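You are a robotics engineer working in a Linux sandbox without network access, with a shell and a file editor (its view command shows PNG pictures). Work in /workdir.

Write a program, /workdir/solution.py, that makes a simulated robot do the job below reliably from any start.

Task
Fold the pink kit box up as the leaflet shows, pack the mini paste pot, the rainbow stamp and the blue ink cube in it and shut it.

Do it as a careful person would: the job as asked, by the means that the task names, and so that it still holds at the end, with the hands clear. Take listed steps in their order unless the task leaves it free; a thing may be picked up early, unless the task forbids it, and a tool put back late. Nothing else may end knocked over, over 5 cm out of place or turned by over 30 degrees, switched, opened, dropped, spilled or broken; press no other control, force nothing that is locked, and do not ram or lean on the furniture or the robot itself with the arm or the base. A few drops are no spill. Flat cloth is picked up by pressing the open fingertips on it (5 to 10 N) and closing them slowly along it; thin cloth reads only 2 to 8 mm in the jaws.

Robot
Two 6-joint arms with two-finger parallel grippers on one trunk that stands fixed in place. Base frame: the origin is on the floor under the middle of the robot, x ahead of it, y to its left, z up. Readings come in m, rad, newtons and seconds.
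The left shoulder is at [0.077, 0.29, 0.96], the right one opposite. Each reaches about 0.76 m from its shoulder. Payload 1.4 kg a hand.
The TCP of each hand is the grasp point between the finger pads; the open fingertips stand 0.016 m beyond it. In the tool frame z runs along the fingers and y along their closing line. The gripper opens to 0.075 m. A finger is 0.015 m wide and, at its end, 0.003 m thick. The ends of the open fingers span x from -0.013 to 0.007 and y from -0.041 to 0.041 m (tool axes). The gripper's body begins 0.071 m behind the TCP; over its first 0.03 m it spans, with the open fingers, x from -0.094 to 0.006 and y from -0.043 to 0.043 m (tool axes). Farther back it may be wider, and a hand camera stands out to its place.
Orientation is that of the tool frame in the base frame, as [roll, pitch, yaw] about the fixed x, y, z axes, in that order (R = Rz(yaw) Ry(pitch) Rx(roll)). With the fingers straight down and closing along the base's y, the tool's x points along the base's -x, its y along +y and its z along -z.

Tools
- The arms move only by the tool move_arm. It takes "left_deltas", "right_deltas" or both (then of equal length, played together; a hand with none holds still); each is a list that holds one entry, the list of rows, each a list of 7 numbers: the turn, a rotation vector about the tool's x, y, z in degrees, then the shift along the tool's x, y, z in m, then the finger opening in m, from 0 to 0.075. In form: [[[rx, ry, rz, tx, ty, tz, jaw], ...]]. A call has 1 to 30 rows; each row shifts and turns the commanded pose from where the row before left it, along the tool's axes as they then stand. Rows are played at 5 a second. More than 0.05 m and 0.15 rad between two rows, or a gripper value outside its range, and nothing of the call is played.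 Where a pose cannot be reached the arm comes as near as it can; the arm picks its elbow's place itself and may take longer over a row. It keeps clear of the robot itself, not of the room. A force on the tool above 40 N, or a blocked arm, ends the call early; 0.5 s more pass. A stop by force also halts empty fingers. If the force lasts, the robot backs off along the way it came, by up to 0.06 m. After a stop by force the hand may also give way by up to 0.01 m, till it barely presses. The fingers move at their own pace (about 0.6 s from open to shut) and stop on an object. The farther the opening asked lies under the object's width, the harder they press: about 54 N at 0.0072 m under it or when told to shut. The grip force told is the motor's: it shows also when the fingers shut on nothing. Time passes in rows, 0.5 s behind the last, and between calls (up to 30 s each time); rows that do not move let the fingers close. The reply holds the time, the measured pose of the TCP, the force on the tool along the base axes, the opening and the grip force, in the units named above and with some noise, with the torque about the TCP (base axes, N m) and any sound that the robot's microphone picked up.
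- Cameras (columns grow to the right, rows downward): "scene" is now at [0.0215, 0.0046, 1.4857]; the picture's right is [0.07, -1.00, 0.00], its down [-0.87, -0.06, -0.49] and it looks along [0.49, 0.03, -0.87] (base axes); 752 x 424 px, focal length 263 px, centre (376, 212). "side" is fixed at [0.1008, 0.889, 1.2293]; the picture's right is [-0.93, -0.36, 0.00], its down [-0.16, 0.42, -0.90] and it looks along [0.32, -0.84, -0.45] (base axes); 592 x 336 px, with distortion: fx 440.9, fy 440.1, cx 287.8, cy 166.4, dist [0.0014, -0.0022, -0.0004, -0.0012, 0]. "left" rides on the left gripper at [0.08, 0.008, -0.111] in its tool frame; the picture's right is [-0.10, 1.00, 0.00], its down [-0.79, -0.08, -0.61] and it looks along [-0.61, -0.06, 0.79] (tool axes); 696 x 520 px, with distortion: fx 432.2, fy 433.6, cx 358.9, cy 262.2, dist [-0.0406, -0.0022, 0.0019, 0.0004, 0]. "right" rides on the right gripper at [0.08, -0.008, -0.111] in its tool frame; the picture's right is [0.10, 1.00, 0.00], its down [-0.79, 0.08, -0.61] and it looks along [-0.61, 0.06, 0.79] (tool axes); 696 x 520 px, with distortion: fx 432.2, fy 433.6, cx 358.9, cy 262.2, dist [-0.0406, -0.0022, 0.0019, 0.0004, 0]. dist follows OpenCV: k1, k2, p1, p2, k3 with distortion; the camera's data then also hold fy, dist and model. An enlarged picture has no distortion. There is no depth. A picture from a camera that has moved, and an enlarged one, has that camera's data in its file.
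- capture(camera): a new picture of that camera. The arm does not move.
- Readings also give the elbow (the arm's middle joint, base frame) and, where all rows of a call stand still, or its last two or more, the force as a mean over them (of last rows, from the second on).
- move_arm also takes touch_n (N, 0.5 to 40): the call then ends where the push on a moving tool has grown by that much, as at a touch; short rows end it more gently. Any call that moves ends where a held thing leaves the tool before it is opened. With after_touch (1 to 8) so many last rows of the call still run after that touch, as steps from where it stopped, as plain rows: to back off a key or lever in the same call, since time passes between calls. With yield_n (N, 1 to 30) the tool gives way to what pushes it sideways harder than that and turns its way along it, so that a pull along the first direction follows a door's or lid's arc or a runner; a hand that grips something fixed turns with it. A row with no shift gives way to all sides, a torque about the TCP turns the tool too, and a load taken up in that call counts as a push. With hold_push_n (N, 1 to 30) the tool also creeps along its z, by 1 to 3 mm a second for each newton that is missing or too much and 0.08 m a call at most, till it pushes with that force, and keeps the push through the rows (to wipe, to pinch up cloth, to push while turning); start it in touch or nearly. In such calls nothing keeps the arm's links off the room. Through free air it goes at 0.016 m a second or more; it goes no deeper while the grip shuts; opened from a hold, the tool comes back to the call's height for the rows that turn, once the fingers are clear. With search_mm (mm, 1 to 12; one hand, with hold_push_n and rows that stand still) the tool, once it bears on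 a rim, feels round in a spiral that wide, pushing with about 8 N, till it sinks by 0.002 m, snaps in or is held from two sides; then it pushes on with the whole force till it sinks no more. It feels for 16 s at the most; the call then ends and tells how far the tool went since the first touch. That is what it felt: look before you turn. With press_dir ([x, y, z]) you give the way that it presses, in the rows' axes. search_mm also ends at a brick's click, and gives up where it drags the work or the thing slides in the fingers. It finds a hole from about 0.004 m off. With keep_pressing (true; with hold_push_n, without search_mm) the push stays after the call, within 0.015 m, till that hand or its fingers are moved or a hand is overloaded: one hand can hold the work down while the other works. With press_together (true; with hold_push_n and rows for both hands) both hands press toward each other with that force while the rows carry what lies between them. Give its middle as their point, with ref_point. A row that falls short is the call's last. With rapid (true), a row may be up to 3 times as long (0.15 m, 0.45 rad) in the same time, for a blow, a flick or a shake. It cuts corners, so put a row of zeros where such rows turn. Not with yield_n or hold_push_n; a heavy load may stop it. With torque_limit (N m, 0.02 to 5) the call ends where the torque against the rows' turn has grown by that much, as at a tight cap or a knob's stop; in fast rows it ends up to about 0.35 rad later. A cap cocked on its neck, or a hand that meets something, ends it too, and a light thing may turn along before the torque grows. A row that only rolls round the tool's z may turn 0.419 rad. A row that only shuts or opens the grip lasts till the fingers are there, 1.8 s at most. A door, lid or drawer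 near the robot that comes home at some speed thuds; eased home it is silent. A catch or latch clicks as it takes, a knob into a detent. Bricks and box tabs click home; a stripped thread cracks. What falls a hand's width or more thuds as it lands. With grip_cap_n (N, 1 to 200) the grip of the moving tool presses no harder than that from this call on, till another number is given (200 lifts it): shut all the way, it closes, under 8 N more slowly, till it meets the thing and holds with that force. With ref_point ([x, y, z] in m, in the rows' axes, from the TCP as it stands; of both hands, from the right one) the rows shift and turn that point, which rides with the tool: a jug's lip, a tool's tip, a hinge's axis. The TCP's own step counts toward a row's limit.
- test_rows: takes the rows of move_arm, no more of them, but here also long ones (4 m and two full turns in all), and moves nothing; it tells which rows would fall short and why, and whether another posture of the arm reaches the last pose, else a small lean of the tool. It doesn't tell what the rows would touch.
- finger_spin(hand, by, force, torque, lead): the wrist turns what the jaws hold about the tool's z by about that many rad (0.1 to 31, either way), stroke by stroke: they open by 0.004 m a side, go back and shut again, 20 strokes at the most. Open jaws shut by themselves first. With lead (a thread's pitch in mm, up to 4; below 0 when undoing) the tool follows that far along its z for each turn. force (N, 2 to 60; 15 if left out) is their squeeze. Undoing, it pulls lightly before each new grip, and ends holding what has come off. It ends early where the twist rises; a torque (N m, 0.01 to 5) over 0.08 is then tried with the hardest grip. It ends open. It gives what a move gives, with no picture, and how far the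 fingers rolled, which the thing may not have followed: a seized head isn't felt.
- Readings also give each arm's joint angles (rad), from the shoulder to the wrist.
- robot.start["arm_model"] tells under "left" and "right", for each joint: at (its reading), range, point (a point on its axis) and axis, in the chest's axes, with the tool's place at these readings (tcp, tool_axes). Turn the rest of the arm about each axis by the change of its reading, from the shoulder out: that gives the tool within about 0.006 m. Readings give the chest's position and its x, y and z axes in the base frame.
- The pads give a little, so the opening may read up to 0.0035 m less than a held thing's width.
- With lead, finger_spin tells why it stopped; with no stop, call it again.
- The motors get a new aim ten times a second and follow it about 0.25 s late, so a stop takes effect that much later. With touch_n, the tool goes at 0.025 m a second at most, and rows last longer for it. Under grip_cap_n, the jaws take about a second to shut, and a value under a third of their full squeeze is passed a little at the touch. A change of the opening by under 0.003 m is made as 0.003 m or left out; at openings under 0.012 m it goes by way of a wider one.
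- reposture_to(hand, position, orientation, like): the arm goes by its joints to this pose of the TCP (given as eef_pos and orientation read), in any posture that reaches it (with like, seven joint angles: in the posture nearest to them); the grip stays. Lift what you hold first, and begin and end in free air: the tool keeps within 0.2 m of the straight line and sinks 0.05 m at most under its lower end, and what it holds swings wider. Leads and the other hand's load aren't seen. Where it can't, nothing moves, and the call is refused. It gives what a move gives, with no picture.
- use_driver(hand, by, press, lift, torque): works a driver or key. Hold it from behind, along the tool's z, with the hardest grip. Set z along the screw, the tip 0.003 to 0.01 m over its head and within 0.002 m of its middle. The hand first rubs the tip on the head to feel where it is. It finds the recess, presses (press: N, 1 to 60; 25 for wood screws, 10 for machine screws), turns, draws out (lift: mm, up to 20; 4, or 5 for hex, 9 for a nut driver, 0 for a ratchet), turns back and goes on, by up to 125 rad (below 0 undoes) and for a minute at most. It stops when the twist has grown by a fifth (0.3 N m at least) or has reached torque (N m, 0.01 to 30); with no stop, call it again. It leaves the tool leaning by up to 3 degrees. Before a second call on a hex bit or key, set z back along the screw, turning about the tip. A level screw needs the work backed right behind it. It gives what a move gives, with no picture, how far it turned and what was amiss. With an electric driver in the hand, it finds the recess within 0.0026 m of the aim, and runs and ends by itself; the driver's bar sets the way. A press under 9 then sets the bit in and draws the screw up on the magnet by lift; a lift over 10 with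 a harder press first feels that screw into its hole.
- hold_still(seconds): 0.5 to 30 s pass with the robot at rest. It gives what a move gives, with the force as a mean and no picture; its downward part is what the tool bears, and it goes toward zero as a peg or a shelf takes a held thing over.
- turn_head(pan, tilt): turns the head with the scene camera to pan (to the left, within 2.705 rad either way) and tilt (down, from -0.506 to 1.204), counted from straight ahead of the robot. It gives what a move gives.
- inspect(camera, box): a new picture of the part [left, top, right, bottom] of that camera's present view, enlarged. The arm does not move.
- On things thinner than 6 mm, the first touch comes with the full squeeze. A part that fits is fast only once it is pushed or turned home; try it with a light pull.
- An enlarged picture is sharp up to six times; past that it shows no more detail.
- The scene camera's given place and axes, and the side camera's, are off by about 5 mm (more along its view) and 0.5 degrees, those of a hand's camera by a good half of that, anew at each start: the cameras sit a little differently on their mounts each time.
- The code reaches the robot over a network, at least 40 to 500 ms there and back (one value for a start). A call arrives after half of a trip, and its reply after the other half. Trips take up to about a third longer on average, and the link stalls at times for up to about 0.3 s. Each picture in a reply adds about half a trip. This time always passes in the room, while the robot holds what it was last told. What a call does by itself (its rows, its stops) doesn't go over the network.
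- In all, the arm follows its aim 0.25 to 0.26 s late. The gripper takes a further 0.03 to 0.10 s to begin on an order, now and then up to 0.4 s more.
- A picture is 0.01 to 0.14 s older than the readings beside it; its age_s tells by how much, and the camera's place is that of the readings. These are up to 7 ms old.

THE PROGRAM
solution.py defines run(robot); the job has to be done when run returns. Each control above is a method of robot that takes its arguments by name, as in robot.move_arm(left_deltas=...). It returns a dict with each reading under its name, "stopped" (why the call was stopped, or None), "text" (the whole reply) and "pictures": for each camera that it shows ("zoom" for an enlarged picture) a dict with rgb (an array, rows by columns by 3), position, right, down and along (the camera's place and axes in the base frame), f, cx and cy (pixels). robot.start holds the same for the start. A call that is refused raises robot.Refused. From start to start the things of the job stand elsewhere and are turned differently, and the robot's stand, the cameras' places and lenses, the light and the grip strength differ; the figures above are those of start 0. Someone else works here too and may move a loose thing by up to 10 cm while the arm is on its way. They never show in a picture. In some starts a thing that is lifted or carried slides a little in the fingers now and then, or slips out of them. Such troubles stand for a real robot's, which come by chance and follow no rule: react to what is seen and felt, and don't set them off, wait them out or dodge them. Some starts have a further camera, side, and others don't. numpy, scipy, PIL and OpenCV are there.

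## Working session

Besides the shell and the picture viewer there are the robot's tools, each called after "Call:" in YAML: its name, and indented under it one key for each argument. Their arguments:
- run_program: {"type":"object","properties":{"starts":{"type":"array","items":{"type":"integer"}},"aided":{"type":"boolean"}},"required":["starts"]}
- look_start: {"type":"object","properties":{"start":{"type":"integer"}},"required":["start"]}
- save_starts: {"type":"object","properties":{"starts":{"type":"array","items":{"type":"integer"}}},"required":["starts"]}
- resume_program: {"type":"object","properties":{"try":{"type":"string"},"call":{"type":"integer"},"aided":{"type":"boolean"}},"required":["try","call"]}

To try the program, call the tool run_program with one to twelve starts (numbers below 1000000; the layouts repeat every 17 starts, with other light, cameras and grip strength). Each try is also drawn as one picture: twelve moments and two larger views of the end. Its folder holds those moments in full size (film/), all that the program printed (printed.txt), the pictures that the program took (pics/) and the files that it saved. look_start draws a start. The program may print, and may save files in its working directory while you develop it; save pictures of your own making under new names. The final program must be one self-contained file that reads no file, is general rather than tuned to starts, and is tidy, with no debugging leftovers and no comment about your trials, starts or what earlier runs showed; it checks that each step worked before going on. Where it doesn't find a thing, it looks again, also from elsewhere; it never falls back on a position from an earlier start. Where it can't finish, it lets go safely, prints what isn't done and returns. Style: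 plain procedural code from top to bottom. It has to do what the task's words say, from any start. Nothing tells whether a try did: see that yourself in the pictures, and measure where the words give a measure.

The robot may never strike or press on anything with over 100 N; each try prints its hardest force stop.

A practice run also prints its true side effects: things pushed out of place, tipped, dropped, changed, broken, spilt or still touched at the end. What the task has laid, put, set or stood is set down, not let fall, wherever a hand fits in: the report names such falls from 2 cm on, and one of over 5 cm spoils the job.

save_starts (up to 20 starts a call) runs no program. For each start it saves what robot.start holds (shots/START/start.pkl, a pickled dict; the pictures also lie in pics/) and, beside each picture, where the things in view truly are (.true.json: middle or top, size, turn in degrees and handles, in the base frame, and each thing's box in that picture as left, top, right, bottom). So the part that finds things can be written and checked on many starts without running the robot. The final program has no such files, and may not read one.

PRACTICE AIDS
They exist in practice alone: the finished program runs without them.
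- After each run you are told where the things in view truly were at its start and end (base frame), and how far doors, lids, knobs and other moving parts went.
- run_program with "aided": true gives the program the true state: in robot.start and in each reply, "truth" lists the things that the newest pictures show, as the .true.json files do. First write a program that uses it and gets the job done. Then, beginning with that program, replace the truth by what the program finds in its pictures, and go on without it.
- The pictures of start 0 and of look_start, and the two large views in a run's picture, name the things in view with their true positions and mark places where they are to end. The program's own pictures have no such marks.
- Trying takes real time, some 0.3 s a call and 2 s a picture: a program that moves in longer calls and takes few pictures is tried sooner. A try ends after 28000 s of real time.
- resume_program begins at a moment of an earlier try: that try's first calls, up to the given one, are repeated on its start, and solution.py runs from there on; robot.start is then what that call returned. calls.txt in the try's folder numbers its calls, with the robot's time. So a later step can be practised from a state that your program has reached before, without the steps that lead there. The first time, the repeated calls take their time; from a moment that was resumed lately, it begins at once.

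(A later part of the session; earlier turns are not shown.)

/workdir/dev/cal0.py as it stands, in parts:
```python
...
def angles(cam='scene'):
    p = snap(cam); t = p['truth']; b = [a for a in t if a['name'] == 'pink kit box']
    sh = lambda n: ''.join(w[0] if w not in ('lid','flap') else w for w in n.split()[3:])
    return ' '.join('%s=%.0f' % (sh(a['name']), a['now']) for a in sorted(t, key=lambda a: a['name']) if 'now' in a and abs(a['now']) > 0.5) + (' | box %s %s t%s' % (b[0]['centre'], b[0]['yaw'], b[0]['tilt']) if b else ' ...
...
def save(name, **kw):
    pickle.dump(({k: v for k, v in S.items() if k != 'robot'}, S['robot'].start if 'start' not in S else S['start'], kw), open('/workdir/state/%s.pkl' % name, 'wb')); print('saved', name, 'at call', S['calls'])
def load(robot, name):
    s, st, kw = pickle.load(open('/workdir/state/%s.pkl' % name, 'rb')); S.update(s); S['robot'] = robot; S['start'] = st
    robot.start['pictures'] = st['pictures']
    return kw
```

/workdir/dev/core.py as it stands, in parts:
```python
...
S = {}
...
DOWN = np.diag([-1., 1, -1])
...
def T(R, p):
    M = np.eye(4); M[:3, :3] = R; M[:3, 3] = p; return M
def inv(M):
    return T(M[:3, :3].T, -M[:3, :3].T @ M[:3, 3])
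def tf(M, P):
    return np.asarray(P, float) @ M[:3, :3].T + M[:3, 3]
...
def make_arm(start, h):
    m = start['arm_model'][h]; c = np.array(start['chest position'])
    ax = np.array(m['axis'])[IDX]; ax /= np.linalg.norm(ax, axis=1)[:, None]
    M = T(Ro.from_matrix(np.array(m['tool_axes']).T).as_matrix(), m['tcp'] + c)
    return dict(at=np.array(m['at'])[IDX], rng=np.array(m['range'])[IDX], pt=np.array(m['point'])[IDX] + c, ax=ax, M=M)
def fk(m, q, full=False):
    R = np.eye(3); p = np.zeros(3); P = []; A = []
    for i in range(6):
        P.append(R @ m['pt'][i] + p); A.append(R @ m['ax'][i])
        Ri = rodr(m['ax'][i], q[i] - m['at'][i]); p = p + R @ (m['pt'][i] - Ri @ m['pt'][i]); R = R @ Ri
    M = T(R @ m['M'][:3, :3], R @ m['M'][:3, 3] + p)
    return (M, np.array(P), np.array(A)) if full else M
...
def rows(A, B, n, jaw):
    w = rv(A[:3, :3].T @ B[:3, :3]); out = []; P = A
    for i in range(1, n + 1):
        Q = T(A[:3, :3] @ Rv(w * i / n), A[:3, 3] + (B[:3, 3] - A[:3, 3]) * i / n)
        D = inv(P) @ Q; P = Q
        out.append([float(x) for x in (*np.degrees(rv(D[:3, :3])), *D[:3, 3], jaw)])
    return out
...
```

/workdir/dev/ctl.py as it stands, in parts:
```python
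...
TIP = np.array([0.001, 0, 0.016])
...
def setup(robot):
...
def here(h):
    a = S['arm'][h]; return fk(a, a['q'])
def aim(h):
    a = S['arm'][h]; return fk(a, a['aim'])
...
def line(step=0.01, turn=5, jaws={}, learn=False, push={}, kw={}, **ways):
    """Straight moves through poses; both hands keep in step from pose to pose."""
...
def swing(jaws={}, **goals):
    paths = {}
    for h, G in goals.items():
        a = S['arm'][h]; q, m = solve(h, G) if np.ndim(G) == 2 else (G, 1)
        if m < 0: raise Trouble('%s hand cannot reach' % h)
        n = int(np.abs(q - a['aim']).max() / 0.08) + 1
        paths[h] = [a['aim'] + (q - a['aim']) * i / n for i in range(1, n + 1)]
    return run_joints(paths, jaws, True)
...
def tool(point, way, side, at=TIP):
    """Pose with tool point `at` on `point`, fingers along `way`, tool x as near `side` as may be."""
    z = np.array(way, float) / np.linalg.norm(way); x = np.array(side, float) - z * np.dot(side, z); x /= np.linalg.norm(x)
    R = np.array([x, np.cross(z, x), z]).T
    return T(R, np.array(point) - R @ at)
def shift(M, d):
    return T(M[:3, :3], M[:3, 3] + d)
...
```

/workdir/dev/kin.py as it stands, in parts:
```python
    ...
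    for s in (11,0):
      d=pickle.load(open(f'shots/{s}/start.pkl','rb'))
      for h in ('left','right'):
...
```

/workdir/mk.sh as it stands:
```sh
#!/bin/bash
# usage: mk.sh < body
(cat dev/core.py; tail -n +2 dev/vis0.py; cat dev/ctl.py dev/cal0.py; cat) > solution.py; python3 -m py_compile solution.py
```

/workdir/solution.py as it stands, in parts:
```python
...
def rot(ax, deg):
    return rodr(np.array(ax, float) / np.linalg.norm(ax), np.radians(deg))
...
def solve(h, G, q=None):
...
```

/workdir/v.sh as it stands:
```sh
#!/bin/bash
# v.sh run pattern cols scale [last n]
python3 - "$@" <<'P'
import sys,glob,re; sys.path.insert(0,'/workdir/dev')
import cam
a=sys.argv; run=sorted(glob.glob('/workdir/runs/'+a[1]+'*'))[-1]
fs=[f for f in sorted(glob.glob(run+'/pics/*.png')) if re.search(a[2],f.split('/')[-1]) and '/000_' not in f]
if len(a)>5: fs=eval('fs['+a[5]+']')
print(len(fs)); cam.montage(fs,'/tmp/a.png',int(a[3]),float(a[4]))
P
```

Call:
resume_program:
  try: "017_start15"
  call: 52
  aided: true

```text
start 15: the program ran to its end; ended at 132 s after 11 calls; force stops 0; side effects: none; picture: runs/018_start15/film.png
truly, at the start (base frame, m): pink kit box middle [0.423, 0.161, 0.739], turned -2.0 degrees; mini paste pot middle [0.526, -0.204, 0.752], turned -79.0 degrees; pink kit box inside top [0.423, 0.162, 0.74], turned -2.0 degrees; rainbow stamp middle [0.582, -0.141, 0.747], turned 49.0 degrees; blue ink cube middle [0.287, -0.193, 0.748], turned -24.0 degrees; pink kit box left side middle [0.316, 0.166, 0.739], turned to -0.0 degrees (shut 90.0, open 0.0); black project board middle [0.428, 0.172, 0.734], turned -92.0 degrees; pink kit box left front ear middle [0.311, 0.054, 0.739], turned to -0.0 degrees (shut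 90.0, open 0.0); pink kit box left back ear middle [0.321, 0.275, 0.739], turned to 0.0 degrees (shut 90.0, open 0.0); pink kit box front wall middle [0.418, 0.05, 0.739], turned to -0.0 degrees (shut 90.0, open 0.0); pink kit box back wall middle [0.427, 0.272, 0.739], turned to -0.0 degrees (shut 90.0, open 0.0); pink kit box wall top middle [0.417, 0.022, 0.739], turned to -0.0 degrees (shut 90.0, open 0.0); pink kit box right side middle [0.53, 0.156, 0.739], turned to -0.0 degrees (shut 90.0, open 0.0); pink kit box inner wall middle [0.415, -0.006, 0.739], turned to -0.0 degrees (shut 90.0, open 0.0); pink kit box right front ear middle [0.525, 0.045, 0.739], turned to -0.0 degrees (shut 90.0, open 0.0); pink kit box right back ear middle [0.534, 0.266, 0.739], turned to 0.0 degrees (shut 90.0, open 0.0)
truly, at the end (base frame, m): pink kit box middle [0.371, 0.165, 0.739], turned -2.0 degrees; mini paste pot middle [0.526, -0.204, 0.752], turned -79.0 degrees; pink kit box inside top [0.371, 0.166, 0.74], turned -2.0 degrees; rainbow stamp middle [0.582, -0.141, 0.747], turned 49.0 degrees; blue ink cube middle [0.287, -0.193, 0.748], turned -24.0 degrees; pink kit box left side middle [0.264, 0.169, 0.739], turned to -0.7 degrees (shut 90.0, open 0.0); pink kit box left front ear middle [0.26, 0.058, 0.739], turned to 0.1 degrees (shut 90.0, open 0.0); pink kit box left back ear middle [0.269, 0.279, 0.739], turned to 0.0 degrees (shut 90.0, open 0.0); pink kit box right back ear middle [0.482, 0.271, 0.739], turned to 0.0 degrees (shut 90.0, open 0.0); pink kit box front wall middle [0.367, 0.054, 0.739], turned to -0.0 degrees (shut 90.0, open 0.0); pink kit box right lid wing middle [0.478, 0.382, 0.739], turned to 0.1 degrees (shut 90.0, open 0.0); pink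 kit box back wall middle [0.376, 0.276, 0.739], turned to -0.2 degrees (shut 90.0, open 0.0); black project board middle [0.428, 0.172, 0.734], turned -92.0 degrees; pink kit box wall top middle [0.366, 0.026, 0.739], turned to 0.0 degrees (shut 90.0, open 0.0); pink kit box inner wall middle [0.365, -0.002, 0.739], turned to 0.0 degrees (shut 90.0, open 0.0); pink kit box lid middle [0.38, 0.382, 0.739], turned to 0.2 degrees (shut 90.0, open 0.0)
truly, parts that move: pink kit box left side turns from 90 (shut) to 0 (open) degrees: -0 at the start, -4 to -0 on the way, -0.7 at the end; pink kit box left front ear turns from 90 (shut) to 0 (open) degrees: -0 at the start, -0 to 0.1 on the way, 0.1 at the end; pink kit box left back ear turns from 90 (shut) to 0 (open) degrees: 0 at the start, 0 to 0 on the way, 0 at the end; pink kit box front wall turns from 90 (shut) to 0 (open) degrees: -0 at the start, -0 to -0 on the way, -0 at the end; pink kit box back wall turns from 90 (shut) to 0 (open) degrees: -0 at the start, -0.5 to -0 on the way, -0.2 at the end; pink kit box wall top turns from 90 (shut) to 0 (open) degrees: -0 at the start, -0 to -0 on the way, 0 at the end; pink kit box right side turns from 90 (shut) to 0 (open) degrees: -0 at the start, -0 to -0 on the way, -0 at the end; pink kit box inner wall turns from 90 (shut) to 0 (open) degrees: -0 at the start, -0 to -0 on the way, 0 at the end
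 [-124.5    1.     2.1] [-0.1 -0.2 -0.1  0.1 -0.3 -0.4] ls=-1 | box [0.371, 0.165, 0.739] -2.0 t0
 [-124.6    0.7   -3.8] [ 0.  -0.1  0.1 -0.2  0.1  0. ] ls=-4 | box [0.368, 0.165, 0.761] -2.0 t12
 [-124.4    0.2   -4.8] [ 0.  -0.4  0.2 -0.1  0.2  0. ] ls=-4 | box [0.368, 0.165, 0.762] -2.0 t12
 [-126.7   -0.4   27.6] [ 0.2  0.8 -1.   0.9  0.3  0.2] ls=-1 | box [0.371, 0.165, 0.739] -2.0 t0
```

```bash
cd /workdir && ./v.sh 018 'zoom' 1 1.5
```

```text
1
```

View /tmp/a.png

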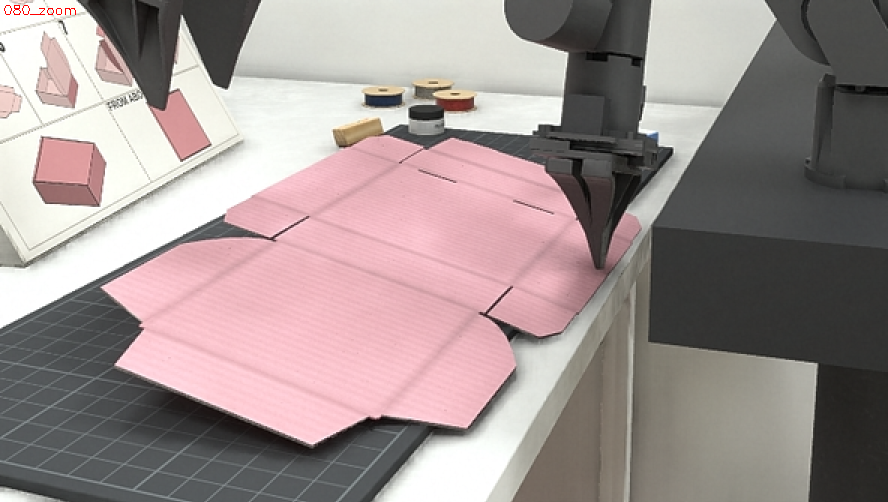

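```bash
cd /workdir && ./mk.sh <<'E'
def rep(B, h, at=TIP, tag=''):
    print(tag, (tf(inv(B) @ here(h), at) * 1e3).round(1), np.degrees(S['arm'][h]['q']-S['arm'][h]['aim']).round(1), angles())
def run(robot):
    B = load(robot, 's15slid')['B']; R = B[:3, :3]; h = 'left'
    Gh = tool(tf(B, [0.0, -0.06, 0]), R @ [0.2, 0.5, -0.85], R @ [-0.2, -0.5, 0])
    line(left=shift(aim('left'), [0, 0.05, 0.05]))
    way = R @ [0.42, 0, -1]
    P = lambda x, z: tool(tf(B, [x, 0.04, z]), way, R @ Y)
    A = lambda t, r=0.044: P(-0.081 - r * np.cos(np.radians(t)) - 0.002 * np.sin(np.radians(t)), r * np.sin(np.radians(t)))
    swing(right=shift(Gh, [0, 0, .04]), left=P(-0.143, 0.03), jaws={'right': 0.0, 'left': 0.0})
    line(right=Gh, step=0.005); line(right=Gh, push={'right': [0, 0, -8]})
    line(left=P(-0.143, -0.006), step=0.004); rep(B, h)
    line(left=P(-0.128, -0.006), step=0.003); rep(B, h)
    line(left=[A(t) for t in (0, 10, 20)], step=0.003); rep(B, h, tag=20)
    save('s15wedge', B=B)
    last = 20
    for t in (45, 70, 90, 110, 130, 150):
        line(left=[A(u) for u in np.linspace(last, t, 8)], step=0.004); rep(B, h, tag=t)
        last = max(8, t - 70)
        line(left=[A(u) for u in np.linspace(t, last, 8)], step=0.008); rep(B, h, tag='back')
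    robot.hold_still(seconds=20); print(angles())
E
```

```text
(no output)
```

Call:
resume_program:
  try: "017_start15"
  call: 52
  aided: true

```text
start 15: the program crashed; ended at 122 s after 2 calls; force stops 0; side effects: none; picture: runs/019_start15/film.png
truly, at the start (base frame, m): pink kit box middle [0.423, 0.161, 0.739], turned -2.0 degrees; mini paste pot middle [0.526, -0.204, 0.752], turned -79.0 degrees; pink kit box inside top [0.423, 0.162, 0.74], turned -2.0 degrees; rainbow stamp middle [0.582, -0.141, 0.747], turned 49.0 degrees; blue ink cube middle [0.287, -0.193, 0.748], turned -24.0 degrees; pink kit box left side middle [0.316, 0.166, 0.739], turned to -0.0 degrees (shut 90.0, open 0.0); black project board middle [0.428, 0.172, 0.734], turned -92.0 degrees; pink kit box left front ear middle [0.311, 0.054, 0.739], turned to -0.0 degrees (shut 90.0, open 0.0); pink kit box left back ear middle [0.321, 0.275, 0.739], turned to 0.0 degrees (shut 90.0, open 0.0); pink kit box front wall middle [0.418, 0.05, 0.739], turned to -0.0 degrees (shut 90.0, open 0.0); pink kit box back wall middle [0.427, 0.272, 0.739], turned to -0.0 degrees (shut 90.0, open 0.0); pink kit box wall top middle [0.417, 0.022, 0.739], turned to -0.0 degrees (shut 90.0, open 0.0); pink kit box right side middle [0.53, 0.156, 0.739], turned to -0.0 degrees (shut 90.0, open 0.0); pink kit box inner wall middle [0.415, -0.006, 0.739], turned to -0.0 degrees (shut 90.0, open 0.0); pink kit box right front ear middle [0.525, 0.045, 0.739], turned to -0.0 degrees (shut 90.0, open 0.0); pink kit box right back ear middle [0.534, 0.266, 0.739], turned to 0.0 degrees (shut 90.0, open 0.0)
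truly, at the end (base frame, m): pink kit box middle [0.371, 0.165, 0.739], turned -2.0 degrees; mini paste pot middle [0.526, -0.204, 0.752], turned -79.0 degrees; pink kit box inside top [0.371, 0.166, 0.74], turned -2.0 degrees; rainbow stamp middle [0.582, -0.141, 0.747], turned 49.0 degrees; blue ink cube middle [0.287, -0.193, 0.748], turned -24.0 degrees; pink kit box left side middle [0.264, 0.169, 0.739], turned to 0.0 degrees (shut 90.0, open 0.0); pink kit box wall top middle [0.366, 0.026, 0.739], turned to 0.0 degrees (shut 90.0, open 0.0); pink kit box front wall middle [0.367, 0.054, 0.739], turned to -0.0 degrees (shut 90.0, open 0.0); pink kit box inner wall middle [0.365, -0.002, 0.739], turned to 0.0 degrees (shut 90.0, open 0.0); pink kit box left back ear middle [0.269, 0.279, 0.739], turned to 0.0 degrees (shut 90.0, open 0.0); pink kit box right front ear middle [0.473, 0.049, 0.739], turned to 0.0 degrees (shut 90.0, open 0.0); pink kit box left front ear middle [0.26, 0.058, 0.739], turned to 0.0 degrees (shut 90.0, open 0.0); pink kit box back wall middle [0.376, 0.276, 0.739], turned to -0.0 degrees (shut 90.0, open 0.0); black project board middle [0.428, 0.172, 0.734], turned -92.0 degrees; pink kit box right side middle [0.478, 0.161, 0.739], turned to -0.0 degrees (shut 90.0, open 0.0); pink kit box left lid wing middle [0.282, 0.39, 0.739], turned to 0.0 degrees (shut 90.0, open 0.0)
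truly, parts that move: pink kit box left side turns from 90 (shut) to 0 (open) degrees: -0 at the start, -0 to -0 on the way, 0 at the end; pink kit box left front ear turns from 90 (shut) to 0 (open) degrees: -0 at the start, -0 to -0 on the way, 0 at the end; pink kit box left back ear turns from 90 (shut) to 0 (open) degrees: 0 at the start, 0 to 0 on the way, 0 at the end; pink kit box front wall turns from 90 (shut) to 0 (open) degrees: -0 at the start, -0 to -0 on the way, -0 at the end; pink kit box back wall turns from 90 (shut) to 0 (open) degrees: -0 at the start, -0 to -0 on the way, -0 at the end; pink kit box wall top turns from 90 (shut) to 0 (open) degrees: -0 at the start, -0 to -0 on the way, 0 at the end; pink kit box right side turns from 90 (shut) to 0 (open) degrees: -0 at the start, -0 to -0 on the way, -0 at the end; pink kit box inner wall turns from 90 (shut) to 0 (open) degrees: -0 at the start, -0 to -0 on the way, 0 at the end
Traceback (most recent call last):
  File "solution.py", line 365, in run
    swing(right=shift(Gh, [0, 0, .04]), left=P(-0.143, 0.03), jaws={'right': 0.0, 'left': 0.0})
    ~~~~~^^^^^^^^^^^^^^^^^^^^^^^^^^^^^^^^^^^^^^^^^^^^^^^^^^^^^^^^^^^^^^^^^^^^^^^^^^^^^^^^^^^^^^
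  File "solution.py", line 257, in swing
    return run_joints(paths, jaws, True)
  File "solution.py", line 217, in run_joints
    r = send(cmds, **kw)
  File "solution.py", line 196, in send
    raise Trouble(str(r['stopped']) + ' ' + ' '.join(l for l in r['text'].split('\n') if 'reach' in l))
<run_path>.Trouble: None left hand out of reach, approached as far as the arm can: row 16 (row 16: the arm would meet the robot's body; short by 0.015 m and 0.087 rad)
```

```bash
cd /workdir && ./mk.sh <<'E'
def run(robot):
    setup(robot); h = 'left'; a = S['arm'][h]
    swing(left=T(DOWN, [0.35, 0.25, 0.9]), right=T(DOWN, [0.2, -0.5, 0.98]), jaws={'left': 0})
    A = fk(a['nom'], a['cmd'])
    for way, side in (([0, 0, -1], Y), ([0, 0, -1], -X), ([.42, 0, -1], Y)):
        G = tool([0.36, 0.15, 0.74], way, side); G2 = shift(G, [-0.3, 0, 0])
        r = robot.test_rows(left_deltas=[rows(A, G, 1, 0) + rows(G, G2, 1, 0)]); print(r['text'][:600], list(r))
        r = robot.test_rows(left_deltas=[rows(A, G, 1, 0) + rows(G, G2, 29, 0)]); print(r['text'][:600])
E
```

```text
(no output)
```

Call:
run_program:
  starts: [15]
  aided: true

```text
start 15: the program crashed; ended at 4 s after 1 calls; force stops 0; side effects: none; picture: runs/020_start15/film.png
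truly, at the start (base frame, m): pink kit box middle [0.423, 0.161, 0.739], turned -2.0 degrees; mini paste pot middle [0.526, -0.204, 0.752], turned -79.0 degrees; pink kit box inside top [0.423, 0.162, 0.74], turned -2.0 degrees; rainbow stamp middle [0.582, -0.141, 0.747], turned 49.0 degrees; blue ink cube middle [0.287, -0.193, 0.748], turned -24.0 degrees; pink kit box left side middle [0.316, 0.166, 0.739], turned to -0.0 degrees (shut 90.0, open 0.0); black project board middle [0.428, 0.172, 0.734], turned -92.0 degrees; pink kit box left front ear middle [0.311, 0.054, 0.739], turned to -0.0 degrees (shut 90.0, open 0.0); pink kit box left back ear middle [0.321, 0.275, 0.739], turned to 0.0 degrees (shut 90.0, open 0.0); pink kit box front wall middle [0.418, 0.05, 0.739], turned to -0.0 degrees (shut 90.0, open 0.0); pink kit box back wall middle [0.427, 0.272, 0.739], turned to -0.0 degrees (shut 90.0, open 0.0); pink kit box wall top middle [0.417, 0.022, 0.739], turned to -0.0 degrees (shut 90.0, open 0.0); pink kit box right side middle [0.53, 0.156, 0.739], turned to -0.0 degrees (shut 90.0, open 0.0); pink kit box inner wall middle [0.415, -0.006, 0.739], turned to -0.0 degrees (shut 90.0, open 0.0); pink kit box right front ear middle [0.525, 0.045, 0.739], turned to -0.0 degrees (shut 90.0, open 0.0); pink kit box right back ear middle [0.534, 0.266, 0.739], turned to 0.0 degrees (shut 90.0, open 0.0)
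truly, at the end (base frame, m): pink kit box middle [0.423, 0.161, 0.739], turned -2.0 degrees; mini paste pot middle [0.526, -0.204, 0.752], turned -79.0 degrees; pink kit box inside top [0.423, 0.162, 0.74], turned -2.0 degrees; rainbow stamp middle [0.582, -0.141, 0.747], turned 49.0 degrees; blue ink cube middle [0.287, -0.193, 0.748], turned -24.0 degrees; pink kit box left back ear middle [0.321, 0.275, 0.739], turned to 0.0 degrees (shut 90.0, open 0.0); pink kit box back wall middle [0.427, 0.272, 0.739], turned to -0.0 degrees (shut 90.0, open 0.0); pink kit box left side middle [0.316, 0.166, 0.739], turned to -0.0 degrees (shut 90.0, open 0.0); black project board middle [0.428, 0.172, 0.734], turned -92.0 degrees; pink kit box left lid wing middle [0.334, 0.386, 0.739], turned to 0.0 degrees (shut 90.0, open 0.0); pink kit box lid middle [0.432, 0.378, 0.739], turned to 0.0 degrees (shut 90.0, open 0.0); pink kit box right back ear middle [0.534, 0.266, 0.739], turned to 0.0 degrees (shut 90.0, open 0.0); pink kit box left front ear middle [0.311, 0.054, 0.739], turned to -0.0 degrees (shut 90.0, open 0.0); pink kit box right side middle [0.53, 0.156, 0.739], turned to -0.0 degrees (shut 90.0, open 0.0); pink kit box front wall middle [0.418, 0.05, 0.739], turned to -0.0 degrees (shut 90.0, open 0.0); pink kit box right lid wing middle [0.53, 0.378, 0.739], turned to 0.0 degrees (shut 90.0, open 0.0)
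truly, parts that move: pink kit box left side turns from 90 (shut) to 0 (open) degrees: -0 at the start, -0 to -0 on the way, -0 at the end; pink kit box left front ear turns from 90 (shut) to 0 (open) degrees: -0 at the start, -0 to -0 on the way, -0 at the end; pink kit box left back ear turns from 90 (shut) to 0 (open) degrees: 0 at the start, 0 to 0 on the way, 0 at the end; pink kit box front wall turns from 90 (shut) to 0 (open) degrees: -0 at the start, -0 to -0 on the way, -0 at the end; pink kit box back wall turns from 90 (shut) to 0 (open) degrees: -0 at the start, -0 to -0 on the way, -0 at the end; pink kit box wall top turns from 90 (shut) to 0 (open) degrees: -0 at the start, -0 to -0 on the way, -0 at the end; pink kit box right side turns from 90 (shut) to 0 (open) degrees: -0 at the start, -0 to -0 on the way, -0 at the end; pink kit box inner wall turns from 90 (shut) to 0 (open) degrees: -0 at the start, -0 to -0 on the way, -0 at the end
Traceback (most recent call last):
  File "solution.py", line 358, in run
    swing(left=T(DOWN, [0.35, 0.25, 0.9]), right=T(DOWN, [0.2, -0.5, 0.98]), jaws={'left': 0})
    ~~~~~^^^^^^^^^^^^^^^^^^^^^^^^^^^^^^^^^^^^^^^^^^^^^^^^^^^^^^^^^^^^^^^^^^^^^^^^^^^^^^^^^^^^^
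  File "solution.py", line 257, in swing
    return run_joints(paths, jaws, True)
  File "solution.py", line 217, in run_joints
    r = send(cmds, **kw)
  File "solution.py", line 196, in send
    raise Trouble(str(r['stopped']) + ' ' + ' '.join(l for l in r['text'].split('\n') if 'reach' in l))
<run_path>.Trouble: stopped in row 16 (right hand): the arm was blocked (forearm on something outside); the commanded pose is now the measured one
```

```bash
cd /workdir
sed -i 's/right=T(DOWN, \[0.2, -0.5, 0.98\])/right=T(DOWN, [0.25, -0.3, 0.98])/' solution.py
```

```text
(no output)
```

Call:
run_program:
  starts: [15]
  aided: true

```text
start 15: the program ran to its end; ended at 3 s after 7 calls; force stops 0; side effects: none; picture: runs/021_start15/film.png
truly, at the start (base frame, m): pink kit box middle [0.423, 0.161, 0.739], turned -2.0 degrees; mini paste pot middle [0.526, -0.204, 0.752], turned -79.0 degrees; pink kit box inside top [0.423, 0.162, 0.74], turned -2.0 degrees; rainbow stamp middle [0.582, -0.141, 0.747], turned 49.0 degrees; blue ink cube middle [0.287, -0.193, 0.748], turned -24.0 degrees; pink kit box left side middle [0.316, 0.166, 0.739], turned to -0.0 degrees (shut 90.0, open 0.0); black project board middle [0.428, 0.172, 0.734], turned -92.0 degrees; pink kit box left front ear middle [0.311, 0.054, 0.739], turned to -0.0 degrees (shut 90.0, open 0.0); pink kit box left back ear middle [0.321, 0.275, 0.739], turned to 0.0 degrees (shut 90.0, open 0.0); pink kit box front wall middle [0.418, 0.05, 0.739], turned to -0.0 degrees (shut 90.0, open 0.0); pink kit box back wall middle [0.427, 0.272, 0.739], turned to -0.0 degrees (shut 90.0, open 0.0); pink kit box wall top middle [0.417, 0.022, 0.739], turned to -0.0 degrees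 (shut 90.0, open 0.0); pink kit box right side middle [0.53, 0.156, 0.739], turned to -0.0 degrees (shut 90.0, open 0.0); pink kit box inner wall middle [0.415, -0.006, 0.739], turned to -0.0 degrees (shut 90.0, open 0.0); pink kit box right front ear middle [0.525, 0.045, 0.739], turned to -0.0 degrees (shut 90.0, open 0.0); pink kit box right back ear middle [0.534, 0.266, 0.739], turned to 0.0 degrees (shut 90.0, open 0.0)
truly, at the end (base frame, m): pink kit box middle [0.423, 0.161, 0.739], turned -2.0 degrees; mini paste pot middle [0.526, -0.204, 0.752], turned -79.0 degrees; pink kit box inside top [0.423, 0.162, 0.74], turned -2.0 degrees; rainbow stamp middle [0.582, -0.141, 0.747], turned 49.0 degrees; blue ink cube middle [0.287, -0.193, 0.748], turned -24.0 degrees; pink kit box left back ear middle [0.321, 0.275, 0.739], turned to 0.0 degrees (shut 90.0, open 0.0); pink kit box back wall middle [0.427, 0.272, 0.739], turned to -0.0 degrees (shut 90.0, open 0.0); pink kit box left side middle [0.316, 0.166, 0.739], turned to -0.0 degrees (shut 90.0, open 0.0); black project board middle [0.428, 0.172, 0.734], turned -92.0 degrees; pink kit box left lid wing middle [0.334, 0.386, 0.739], turned to 0.0 degrees (shut 90.0, open 0.0); pink kit box lid middle [0.432, 0.378, 0.739], turned to 0.0 degrees (shut 90.0, open 0.0); pink kit box right back ear middle [0.534, 0.266, 0.739], turned to 0.0 degrees (shut 90.0, open 0.0); pink kit box left front ear middle [0.311, 0.054, 0.739], turned to -0.0 degrees (shut 90.0, open 0.0); pink kit box right side middle [0.53, 0.156, 0.739], turned to -0.0 degrees (shut 90.0, open 0.0); pink kit box front wall middle [0.418, 0.05, 0.739], turned to -0.0 degrees (shut 90.0, open 0.0); pink kit box right lid wing middle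 [0.53, 0.378, 0.739], turned to 0.0 degrees (shut 90.0, open 0.0)
truly, parts that move: pink kit box left side turns from 90 (shut) to 0 (open) degrees: -0 at the start, -0 to -0 on the way, -0 at the end; pink kit box left front ear turns from 90 (shut) to 0 (open) degrees: -0 at the start, -0 to -0 on the way, -0 at the end; pink kit box left back ear turns from 90 (shut) to 0 (open) degrees: 0 at the start, 0 to 0 on the way, 0 at the end; pink kit box front wall turns from 90 (shut) to 0 (open) degrees: -0 at the start, -0 to -0 on the way, -0 at the end; pink kit box back wall turns from 90 (shut) to 0 (open) degrees: -0 at the start, -0 to -0 on the way, -0 at the end; pink kit box wall top turns from 90 (shut) to 0 (open) degrees: -0 at the start, -0 to -0 on the way, -0 at the end; pink kit box right side turns from 90 (shut) to 0 (open) degrees: -0 at the start, -0 to -0 on the way, -0 at the end; pink kit box inner wall turns from 90 (shut) to 0 (open) degrees: -0 at the start, -0 to -0 on the way, -0 at the end
left hand would fall short: row 2 (row 2: the arm would meet the robot's body; short by 0.148 m and 0.0 rad; no clear posture reaches the last pose from here) ['stopped', 'text', 'left hand would fall short', 'truth', 'pictures']
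left hand would fall short: row 17, 18, 19, 20, 21, 22, 23, 24, 25, 26, 27, 28, 29, 30 (row 17: the arm would meet the robot's body; short by 0.013 m and 0.0 rad; no clear posture reaches the last pose from here)
left hand would fall short: row 2 (row 2: the arm would meet the robot's body; short by 0.11 m and 0.0 rad; no clear posture reaches the last pose from here) ['stopped', 'text', 'left hand would fall short', 'truth', 'pictures']
left hand would fall short: row 20, 21, 22, 23, 24, 25, 26, 27, 28, 29, 30 (row 20: the arm would meet the robot's body; short by 0.007 m and 0.0 rad; no clear posture reaches the last pose from here)
left hand would fall short: row 2 (row 2: the arm would meet the robot's body; short by 0.182 m and 0.0 rad; no clear posture reaches the last pose from here) ['stopped', 'text', 'left hand would fall short', 'truth', 'pictures']
left hand would fall short: row 13, 14, 15, 16, 17, 18, 19, 20, 21, 22, 23, 24, 25, 26, 27, 28, 29, 30 (row 13: the arm would meet the robot's body; short by 0.008 m and 0.0 rad; no clear posture reaches the last pose from here)
```

```bash
cd /workdir && ./mk.sh <<'E'
def rep(B, h, at=TIP, tag=''):
    print(tag, (tf(inv(B) @ here(h), at) * 1e3).round(1), np.degrees(S['arm'][h]['q']-S['arm'][h]['aim']).round(1), angles())
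def run(robot):
    B = load(robot, 's15slid')['B']; R = B[:3, :3]; h = 'left'
    Gh = tool(tf(B, [0.0, -0.06, 0]), R @ [0.2, 0.5, -0.85], R @ [-0.2, -0.5, 0])
    line(left=shift(aim('left'), [0, 0.05, 0.05]))
    P = lambda x, z, l=0.14: tool(tf(B, [x, 0.04, z]), R @ [l, 0, -1], R @ Y)
    A = lambda t, r=0.044: P(-0.081 - r * np.cos(np.radians(t)) - 0.002 * np.sin(np.radians(t)), r * np.sin(np.radians(t)), 0.14 + min(0.3, t / 60))
    swing(right=shift(Gh, [0, 0, .04]), left=P(-0.141, 0.03), jaws={'right': 0.0, 'left': 0.0})
    line(right=Gh, step=0.005); line(right=Gh, push={'right': [0, 0, -8]})
    line(left=P(-0.141, -0.006), step=0.004); rep(B, h)
    line(left=P(-0.135, -0.006), step=0.003, push={h: [2.5, 0, 0]}); rep(B, h)
    line(left=[P(-0.134, 0.002, 0.2), P(-0.131, 0.008, 0.3)], step=0.002, push={h: [2.5, 0, 0]}); rep(B, h)
    line(left=A(25), step=0.003, push={h: [1, 0, 0]}); rep(B, h, tag=25)
    save('s15wedge', B=B)
    last = 25
    for t in (45, 70, 90, 110, 130, 150):
        line(left=[A(u) for u in np.linspace(last, t, 8)], step=0.004); rep(B, h, tag=t)
        last = max(15, t - 70)
        line(left=[A(u) for u in np.linspace(t, last, 8)], step=0.008); rep(B, h, tag='back')
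    robot.hold_still(seconds=20); print(angles())
E
```

```text
(no output)
```

Call:
resume_program:
  try: "017_start15"
  call: 52
  aided: true

```text
start 15: the program crashed; ended at 122 s after 2 calls; force stops 0; side effects: none; picture: runs/022_start15/film.png
truly, at the start (base frame, m): pink kit box middle [0.423, 0.161, 0.739], turned -2.0 degrees; mini paste pot middle [0.526, -0.204, 0.752], turned -79.0 degrees; pink kit box inside top [0.423, 0.162, 0.74], turned -2.0 degrees; rainbow stamp middle [0.582, -0.141, 0.747], turned 49.0 degrees; blue ink cube middle [0.287, -0.193, 0.748], turned -24.0 degrees; pink kit box left side middle [0.316, 0.166, 0.739], turned to -0.0 degrees (shut 90.0, open 0.0); black project board middle [0.428, 0.172, 0.734], turned -92.0 degrees; pink kit box left front ear middle [0.311, 0.054, 0.739], turned to -0.0 degrees (shut 90.0, open 0.0); pink kit box left back ear middle [0.321, 0.275, 0.739], turned to 0.0 degrees (shut 90.0, open 0.0); pink kit box front wall middle [0.418, 0.05, 0.739], turned to -0.0 degrees (shut 90.0, open 0.0); pink kit box back wall middle [0.427, 0.272, 0.739], turned to -0.0 degrees (shut 90.0, open 0.0); pink kit box wall top middle [0.417, 0.022, 0.739], turned to -0.0 degrees (shut 90.0, open 0.0); pink kit box right side middle [0.53, 0.156, 0.739], turned to -0.0 degrees (shut 90.0, open 0.0); pink kit box inner wall middle [0.415, -0.006, 0.739], turned to -0.0 degrees (shut 90.0, open 0.0); pink kit box right front ear middle [0.525, 0.045, 0.739], turned to -0.0 degrees (shut 90.0, open 0.0); pink kit box right back ear middle [0.534, 0.266, 0.739], turned to 0.0 degrees (shut 90.0, open 0.0)
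truly, at the end (base frame, m): pink kit box middle [0.371, 0.165, 0.739], turned -2.0 degrees; mini paste pot middle [0.526, -0.204, 0.752], turned -79.0 degrees; pink kit box inside top [0.371, 0.166, 0.74], turned -2.0 degrees; rainbow stamp middle [0.582, -0.141, 0.747], turned 49.0 degrees; blue ink cube middle [0.287, -0.193, 0.748], turned -24.0 degrees; pink kit box left side middle [0.264, 0.169, 0.739], turned to 0.0 degrees (shut 90.0, open 0.0); pink kit box left back ear middle [0.269, 0.279, 0.739], turned to 0.0 degrees (shut 90.0, open 0.0); pink kit box inner wall middle [0.365, -0.002, 0.739], turned to 0.0 degrees (shut 90.0, open 0.0); pink kit box wall top middle [0.366, 0.026, 0.739], turned to 0.0 degrees (shut 90.0, open 0.0); pink kit box right front ear middle [0.473, 0.049, 0.739], turned to 0.0 degrees (shut 90.0, open 0.0); pink kit box front wall middle [0.367, 0.054, 0.739], turned to -0.0 degrees (shut 90.0, open 0.0); pink kit box left front ear middle [0.26, 0.058, 0.739], turned to 0.0 degrees (shut 90.0, open 0.0); pink kit box back wall middle [0.376, 0.276, 0.739], turned to -0.0 degrees (shut 90.0, open 0.0); pink kit box left lid wing middle [0.282, 0.39, 0.739], turned to 0.0 degrees (shut 90.0, open 0.0); black project board middle [0.428, 0.172, 0.734], turned -92.0 degrees; pink kit box right side middle [0.478, 0.161, 0.739], turned to -0.0 degrees (shut 90.0, open 0.0)
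truly, parts that move: pink kit box left side turns from 90 (shut) to 0 (open) degrees: -0 at the start, -0 to -0 on the way, 0 at the end; pink kit box left front ear turns from 90 (shut) to 0 (open) degrees: -0 at the start, -0 to -0 on the way, 0 at the end; pink kit box left back ear turns from 90 (shut) to 0 (open) degrees: 0 at the start, 0 to 0 on the way, 0 at the end; pink kit box front wall turns from 90 (shut) to 0 (open) degrees: -0 at the start, -0 to -0 on the way, -0 at the end; pink kit box back wall turns from 90 (shut) to 0 (open) degrees: -0 at the start, -0 to -0 on the way, -0 at the end; pink kit box wall top turns from 90 (shut) to 0 (open) degrees: -0 at the start, -0 to -0 on the way, 0 at the end; pink kit box right side turns from 90 (shut) to 0 (open) degrees: -0 at the start, -0 to -0 on the way, -0 at the end; pink kit box inner wall turns from 90 (shut) to 0 (open) degrees: -0 at the start, -0 to -0 on the way, 0 at the end
Traceback (most recent call last):
  File "solution.py", line 364, in run
    swing(right=shift(Gh, [0, 0, .04]), left=P(-0.141, 0.03), jaws={'right': 0.0, 'left': 0.0})
    ~~~~~^^^^^^^^^^^^^^^^^^^^^^^^^^^^^^^^^^^^^^^^^^^^^^^^^^^^^^^^^^^^^^^^^^^^^^^^^^^^^^^^^^^^^^
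  File "solution.py", line 257, in swing
    return run_joints(paths, jaws, True)
  File "solution.py", line 217, in run_joints
    r = send(cmds, **kw)
  File "solution.py", line 196, in send
    raise Trouble(str(r['stopped']) + ' ' + ' '.join(l for l in r['text'].split('\n') if 'reach' in l))
<run_path>.Trouble: None left hand out of reach, approached as far as the arm can: row 15 (row 15: the arm would meet the robot's body; short by 0.01 m and 0.052 rad)
```

```bash
cd /workdir && ./mk.sh <<'E'
import re
def run(robot):
    setup(robot); rng = np.random.default_rng(0); out = []
    swing(left=T(DOWN, [0.33, 0.3, 0.95]), right=T(DOWN, [0.33, -0.3, 0.95]))
    A = {h: fk(S['arm'][h]['nom'], S['arm'][h]['cmd']) for h in H}
    def rand(h, p, d):
        while True:
            R = rot([*rng.normal(size=2), 0], rng.uniform(0, 65)) @ rot(Z, rng.uniform(-130, 130)) @ DOWN
            G = T(R, p - R @ TIP); qs = [solve(h, shift(G, d * t)) for t in (0, 0.5, 1)]
            if min(m for q, m in qs) > 0.05: return G
    for k in range(160):
        p = np.array([0.40, rng.uniform(-0.05, 0.15), rng.uniform(0.72, 0.80)]); d = np.array([-0.22, 0, 0]); G = rand('left', p, d); jaw = rng.choice([0, 0.075])
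        r = robot.test_rows(left_deltas=[rows(A['left'], G, 3, jaw) + rows(G, shift(G, d * 1.2), 26, jaw)])
        out.append(('beam', G, d * 1.2, jaw, r['text']))
    for k in range(300):
        c = np.array([rng.uniform(0.36, 0.45), 0, 0.76]); a = rng.uniform(-0.8, 0.8); u = np.array([np.sin(a), np.cos(a), 0])
        Gr = rand('right', c, np.zeros(3)); d = -0.26 * u; G = rand('left', c - d + [0, 0, rng.uniform(-.03, .03)], d); jaw = rng.choice([0, 0.075], 2)
        r = robot.test_rows(left_deltas=[rows(A['left'], G, 3, jaw[0]) + rows(G, shift(G, d), 26, jaw[0])], right_deltas=[rows(A['right'], Gr, 3, jaw[1]) + rows(Gr, Gr, 26, jaw[1])])
        out.append(('hand', G, d, jaw, r['text'], Gr))
    pickle.dump((out, S['arm']), open('probe.pkl', 'wb'))
E
sed -i 's/rows(A\[.left.\], G, 3, jaw)/rows(A["left"], G, 3, float(jaw))/; s/26, jaw)\])/26, float(jaw))])/; s/jaw = rng.choice(\[0, 0.075\], 2)/jaw = [float(x) for x in rng.choice([0, 0.075], 2)]/' solution.py
```

```text
(no output)
```

Call:
run_program:
  starts: [15]
  aided: true

```text
start 15: the program ran to its end; ended at 122 s after 461 calls; force stops 0; side effects: none; picture: runs/023_start15/film.png
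truly, at the start (base frame, m): pink kit box middle [0.423, 0.161, 0.739], turned -2.0 degrees; mini paste pot middle [0.526, -0.204, 0.752], turned -79.0 degrees; pink kit box inside top [0.423, 0.162, 0.74], turned -2.0 degrees; rainbow stamp middle [0.582, -0.141, 0.747], turned 49.0 degrees; blue ink cube middle [0.287, -0.193, 0.748], turned -24.0 degrees; pink kit box left side middle [0.316, 0.166, 0.739], turned to -0.0 degrees (shut 90.0, open 0.0); black project board middle [0.428, 0.172, 0.734], turned -92.0 degrees; pink kit box left front ear middle [0.311, 0.054, 0.739], turned to -0.0 degrees (shut 90.0, open 0.0); pink kit box left back ear middle [0.321, 0.275, 0.739], turned to 0.0 degrees (shut 90.0, open 0.0); pink kit box front wall middle [0.418, 0.05, 0.739], turned to -0.0 degrees (shut 90.0, open 0.0); pink kit box back wall middle [0.427, 0.272, 0.739], turned to -0.0 degrees (shut 90.0, open 0.0); pink kit box wall top middle [0.417, 0.022, 0.739], turned to -0.0 degrees (shut 90.0, open 0.0); pink kit box right side middle [0.53, 0.156, 0.739], turned to -0.0 degrees (shut 90.0, open 0.0); pink kit box inner wall middle [0.415, -0.006, 0.739], turned to -0.0 degrees (shut 90.0, open 0.0); pink kit box right front ear middle [0.525, 0.045, 0.739], turned to -0.0 degrees (shut 90.0, open 0.0); pink kit box right back ear middle [0.534, 0.266, 0.739], turned to 0.0 degrees (shut 90.0, open 0.0)
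truly, at the end (base frame, m): pink kit box middle [0.423, 0.161, 0.739], turned -2.0 degrees; mini paste pot middle [0.526, -0.204, 0.752], turned -79.0 degrees; pink kit box inside top [0.423, 0.162, 0.74], turned -2.0 degrees; rainbow stamp middle [0.582, -0.141, 0.747], turned 49.0 degrees; blue ink cube middle [0.287, -0.193, 0.748], turned -24.0 degrees; pink kit box left back ear middle [0.321, 0.275, 0.739], turned to 0.0 degrees (shut 90.0, open 0.0); pink kit box left lid wing middle [0.334, 0.386, 0.739], turned to 0.0 degrees (shut 90.0, open 0.0); pink kit box back wall middle [0.427, 0.272, 0.739], turned to -0.0 degrees (shut 90.0, open 0.0); pink kit box lid middle [0.432, 0.378, 0.739], turned to 0.0 degrees (shut 90.0, open 0.0); pink kit box left side middle [0.316, 0.166, 0.739], turned to -0.0 degrees (shut 90.0, open 0.0); black project board middle [0.428, 0.172, 0.734], turned -92.0 degrees; pink kit box lid flap middle [0.436, 0.481, 0.739], turned to 0.0 degrees (shut 90.0, open 0.0); pink kit box right back ear middle [0.534, 0.266, 0.739], turned to 0.0 degrees (shut 90.0, open 0.0); pink kit box right lid wing middle [0.53, 0.378, 0.739], turned to 0.0 degrees (shut 90.0, open 0.0); red ribbon reel middle [0.55, -0.37, 0.739], turned -90.0 degrees; pink kit box left front ear middle [0.311, 0.054, 0.739], turned to -0.0 degrees (shut 90.0, open 0.0)
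truly, parts that move: pink kit box left side turns from 90 (shut) to 0 (open) degrees: -0 at the start, -0 to -0 on the way, -0 at the end; pink kit box left front ear turns from 90 (shut) to 0 (open) degrees: -0 at the start, -0 to -0 on the way, -0 at the end; pink kit box left back ear turns from 90 (shut) to 0 (open) degrees: 0 at the start, 0 to 0 on the way, 0 at the end; pink kit box front wall turns from 90 (shut) to 0 (open) degrees: -0 at the start, -0 to -0 on the way, -0 at the end; pink kit box back wall turns from 90 (shut) to 0 (open) degrees: -0 at the start, -0 to -0 on the way, -0 at the end; pink kit box wall top turns from 90 (shut) to 0 (open) degrees: -0 at the start, -0 to -0 on the way, -0 at the end; pink kit box right side turns from 90 (shut) to 0 (open) degrees: -0 at the start, -0 to -0 on the way, -0 at the end; pink kit box inner wall turns from 90 (shut) to 0 (open) degrees: -0 at the start, -0 to -0 on the way, -0 at the end
```

```bash
cd /workdir && python3 - <<'E'
import sys,re,collections; sys.path.insert(0,'dev')
from core import *
out,arm=pickle.load(open('runs/023_start15/probe.pkl','rb'))
c=collections.Counter((o[0],re.sub(r'[\d.,]+ ?','',o[4])[:200]) for o in out)
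for k,v in c.most_common(): print(v,k)
a=arm['left']; print(a['pt'],a['ax'],a['at'],np.degrees(a['rng']),a['M'],sep='\n')
print(tf(inv(a['M']),a['pt']))
for s in range(17):
    st=pickle.load(open(f'shots/{s}/start.pkl','rb')); print(s,st['chest position'],np.array(st['arm_model']['left']['point'][0]),end=' ')
E
```

```text
199 ('hand', 'left hand would fall short: row (row : the arm would meet the other arm; short by m and rad; another posture of the arm reaches the last pose)')
154 ('beam', "left hand would fall short: row (row : the arm would meet the robot's body; short by m and rad; no clear posture reaches the last pose from here)")
74 ('hand', 'every row is in reach')
24 ('hand', "left hand would fall short: row (row : the arm would meet the robot's body; short by m and rad; another posture of the arm reaches the last pose)")
2 ('beam', "left hand would fall short: row (row : the arm would meet the robot's body; short by m and rad; no clear posture reaches the last pose from here; it does with the tool turned by [-] rad about the base")
2 ('beam', "left hand would fall short: row (row : the arm would meet the robot's body; short by m and rad; no clear posture reaches the last pose from here; it does with the tool turned by [--] rad about the bas")
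2 ('beam', "left hand would fall short: row (row : the arm would meet the robot's body; short by m and rad; no clear posture reaches the last pose from here; it does with the tool turned by [] rad about the base ")
2 ('hand', 'left hand would fall short: row (row : the arm would meet the other arm; short by m and rad; another posture of the arm reaches the last pose)\nright hand would fall short: row (row : the arm would mee')
1 ('hand', 'right hand would fall short: row (row : the arm would meet the other arm; short by m and rad; another posture of the arm reaches the last pose)')
[[0.06   0.3    0.9191]
 [0.0785 0.2923 0.96  ]
 [0.1724 0.2535 1.2037]
 [0.4052 0.1571 1.1923]
 [0.4425 0.1417 1.1188]
 [0.4065 0.1569 1.0831]]
[[ 0.      0.     -1.    ]
 [ 0.3823  0.924   0.    ]
 [ 0.3823  0.924   0.    ]
 [ 0.3823  0.924   0.    ]
 [ 0.924  -0.3823  0.0117]
 [-0.0137 -0.0026  0.9999]]
[0.3923 0.3951 1.4607 1.2741 1.5785 0.3904]
[[-148.0002  173.    ]
 [ -88.      118.0001]
 [   2.0002  175.0002]
 [ -88.       88.    ]
 [   2.0002  178.0002]
 [-118.0001  118.0001]]
[[-0.9999  0.0018  0.0137  0.3643]
 [ 0.0019  1.      0.0026  0.1573]
 [-0.0137  0.0026 -0.9999  0.9515]
 [ 0.      0.      0.      1.    ]]
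[[ 0.305   0.1421  0.0286]
 [ 0.2859  0.1345 -0.0121]
 [ 0.1886  0.0965 -0.2546]
 [-0.0442  0.0005 -0.2402]
 [-0.0805 -0.015  -0.1663]
 [-0.044   0.     -0.131 ]]
0 [-0.0, -0.0001, 0.96] [ 0.06    0.3    -0.0409] 1 [0.0, -0.0001, 0.9601] [ 0.06    0.3    -0.0409] 2 [0.0, -0.0, 0.96] [ 0.06    0.3    -0.0409] 3 [0.0, -0.0, 0.96] [ 0.06    0.3    -0.0409] 4 [-0.0001, -0.0001, 0.96] [ 0.06    0.3    -0.0409] 5 [0.0002, -0.0, 0.96] [ 0.06    0.3    -0.0409] 6 [0.0001, -0.0, 0.96] [ 0.06    0.3    -0.0409] 7 [-0.0001, -0.0001, 0.96] [ 0.06    0.3    -0.0409] 8 [-0.0001, 0.0, 0.96] [ 0.06    0.3    -0.0409] 9 [-0.0, -0.0003, 0.9599] [ 0.06    0.3    -0.0409] 10 [-0.0, 0.0, 0.96] [ 0.06    0.3    -0.0409] 11 [-0.0001, 0.0002, 0.96] [ 0.06    0.3    -0.0409] 12 [0.0, -0.0002, 0.9599] [ 0.06    0.3    -0.0409] 13 [-0.0001, 0.0001, 0.96] [ 0.06    0.3    -0.0409] 14 [0.0001, 0.0001, 0.96] [ 0.06    0.3    -0.0409] 15 [-0.0, 0.0, 0.96] [ 0.06    0.3    -0.0409] 16 [0.0002, -0.0002, 0.96] [ 0.06    0.3    -0.0409] 
```

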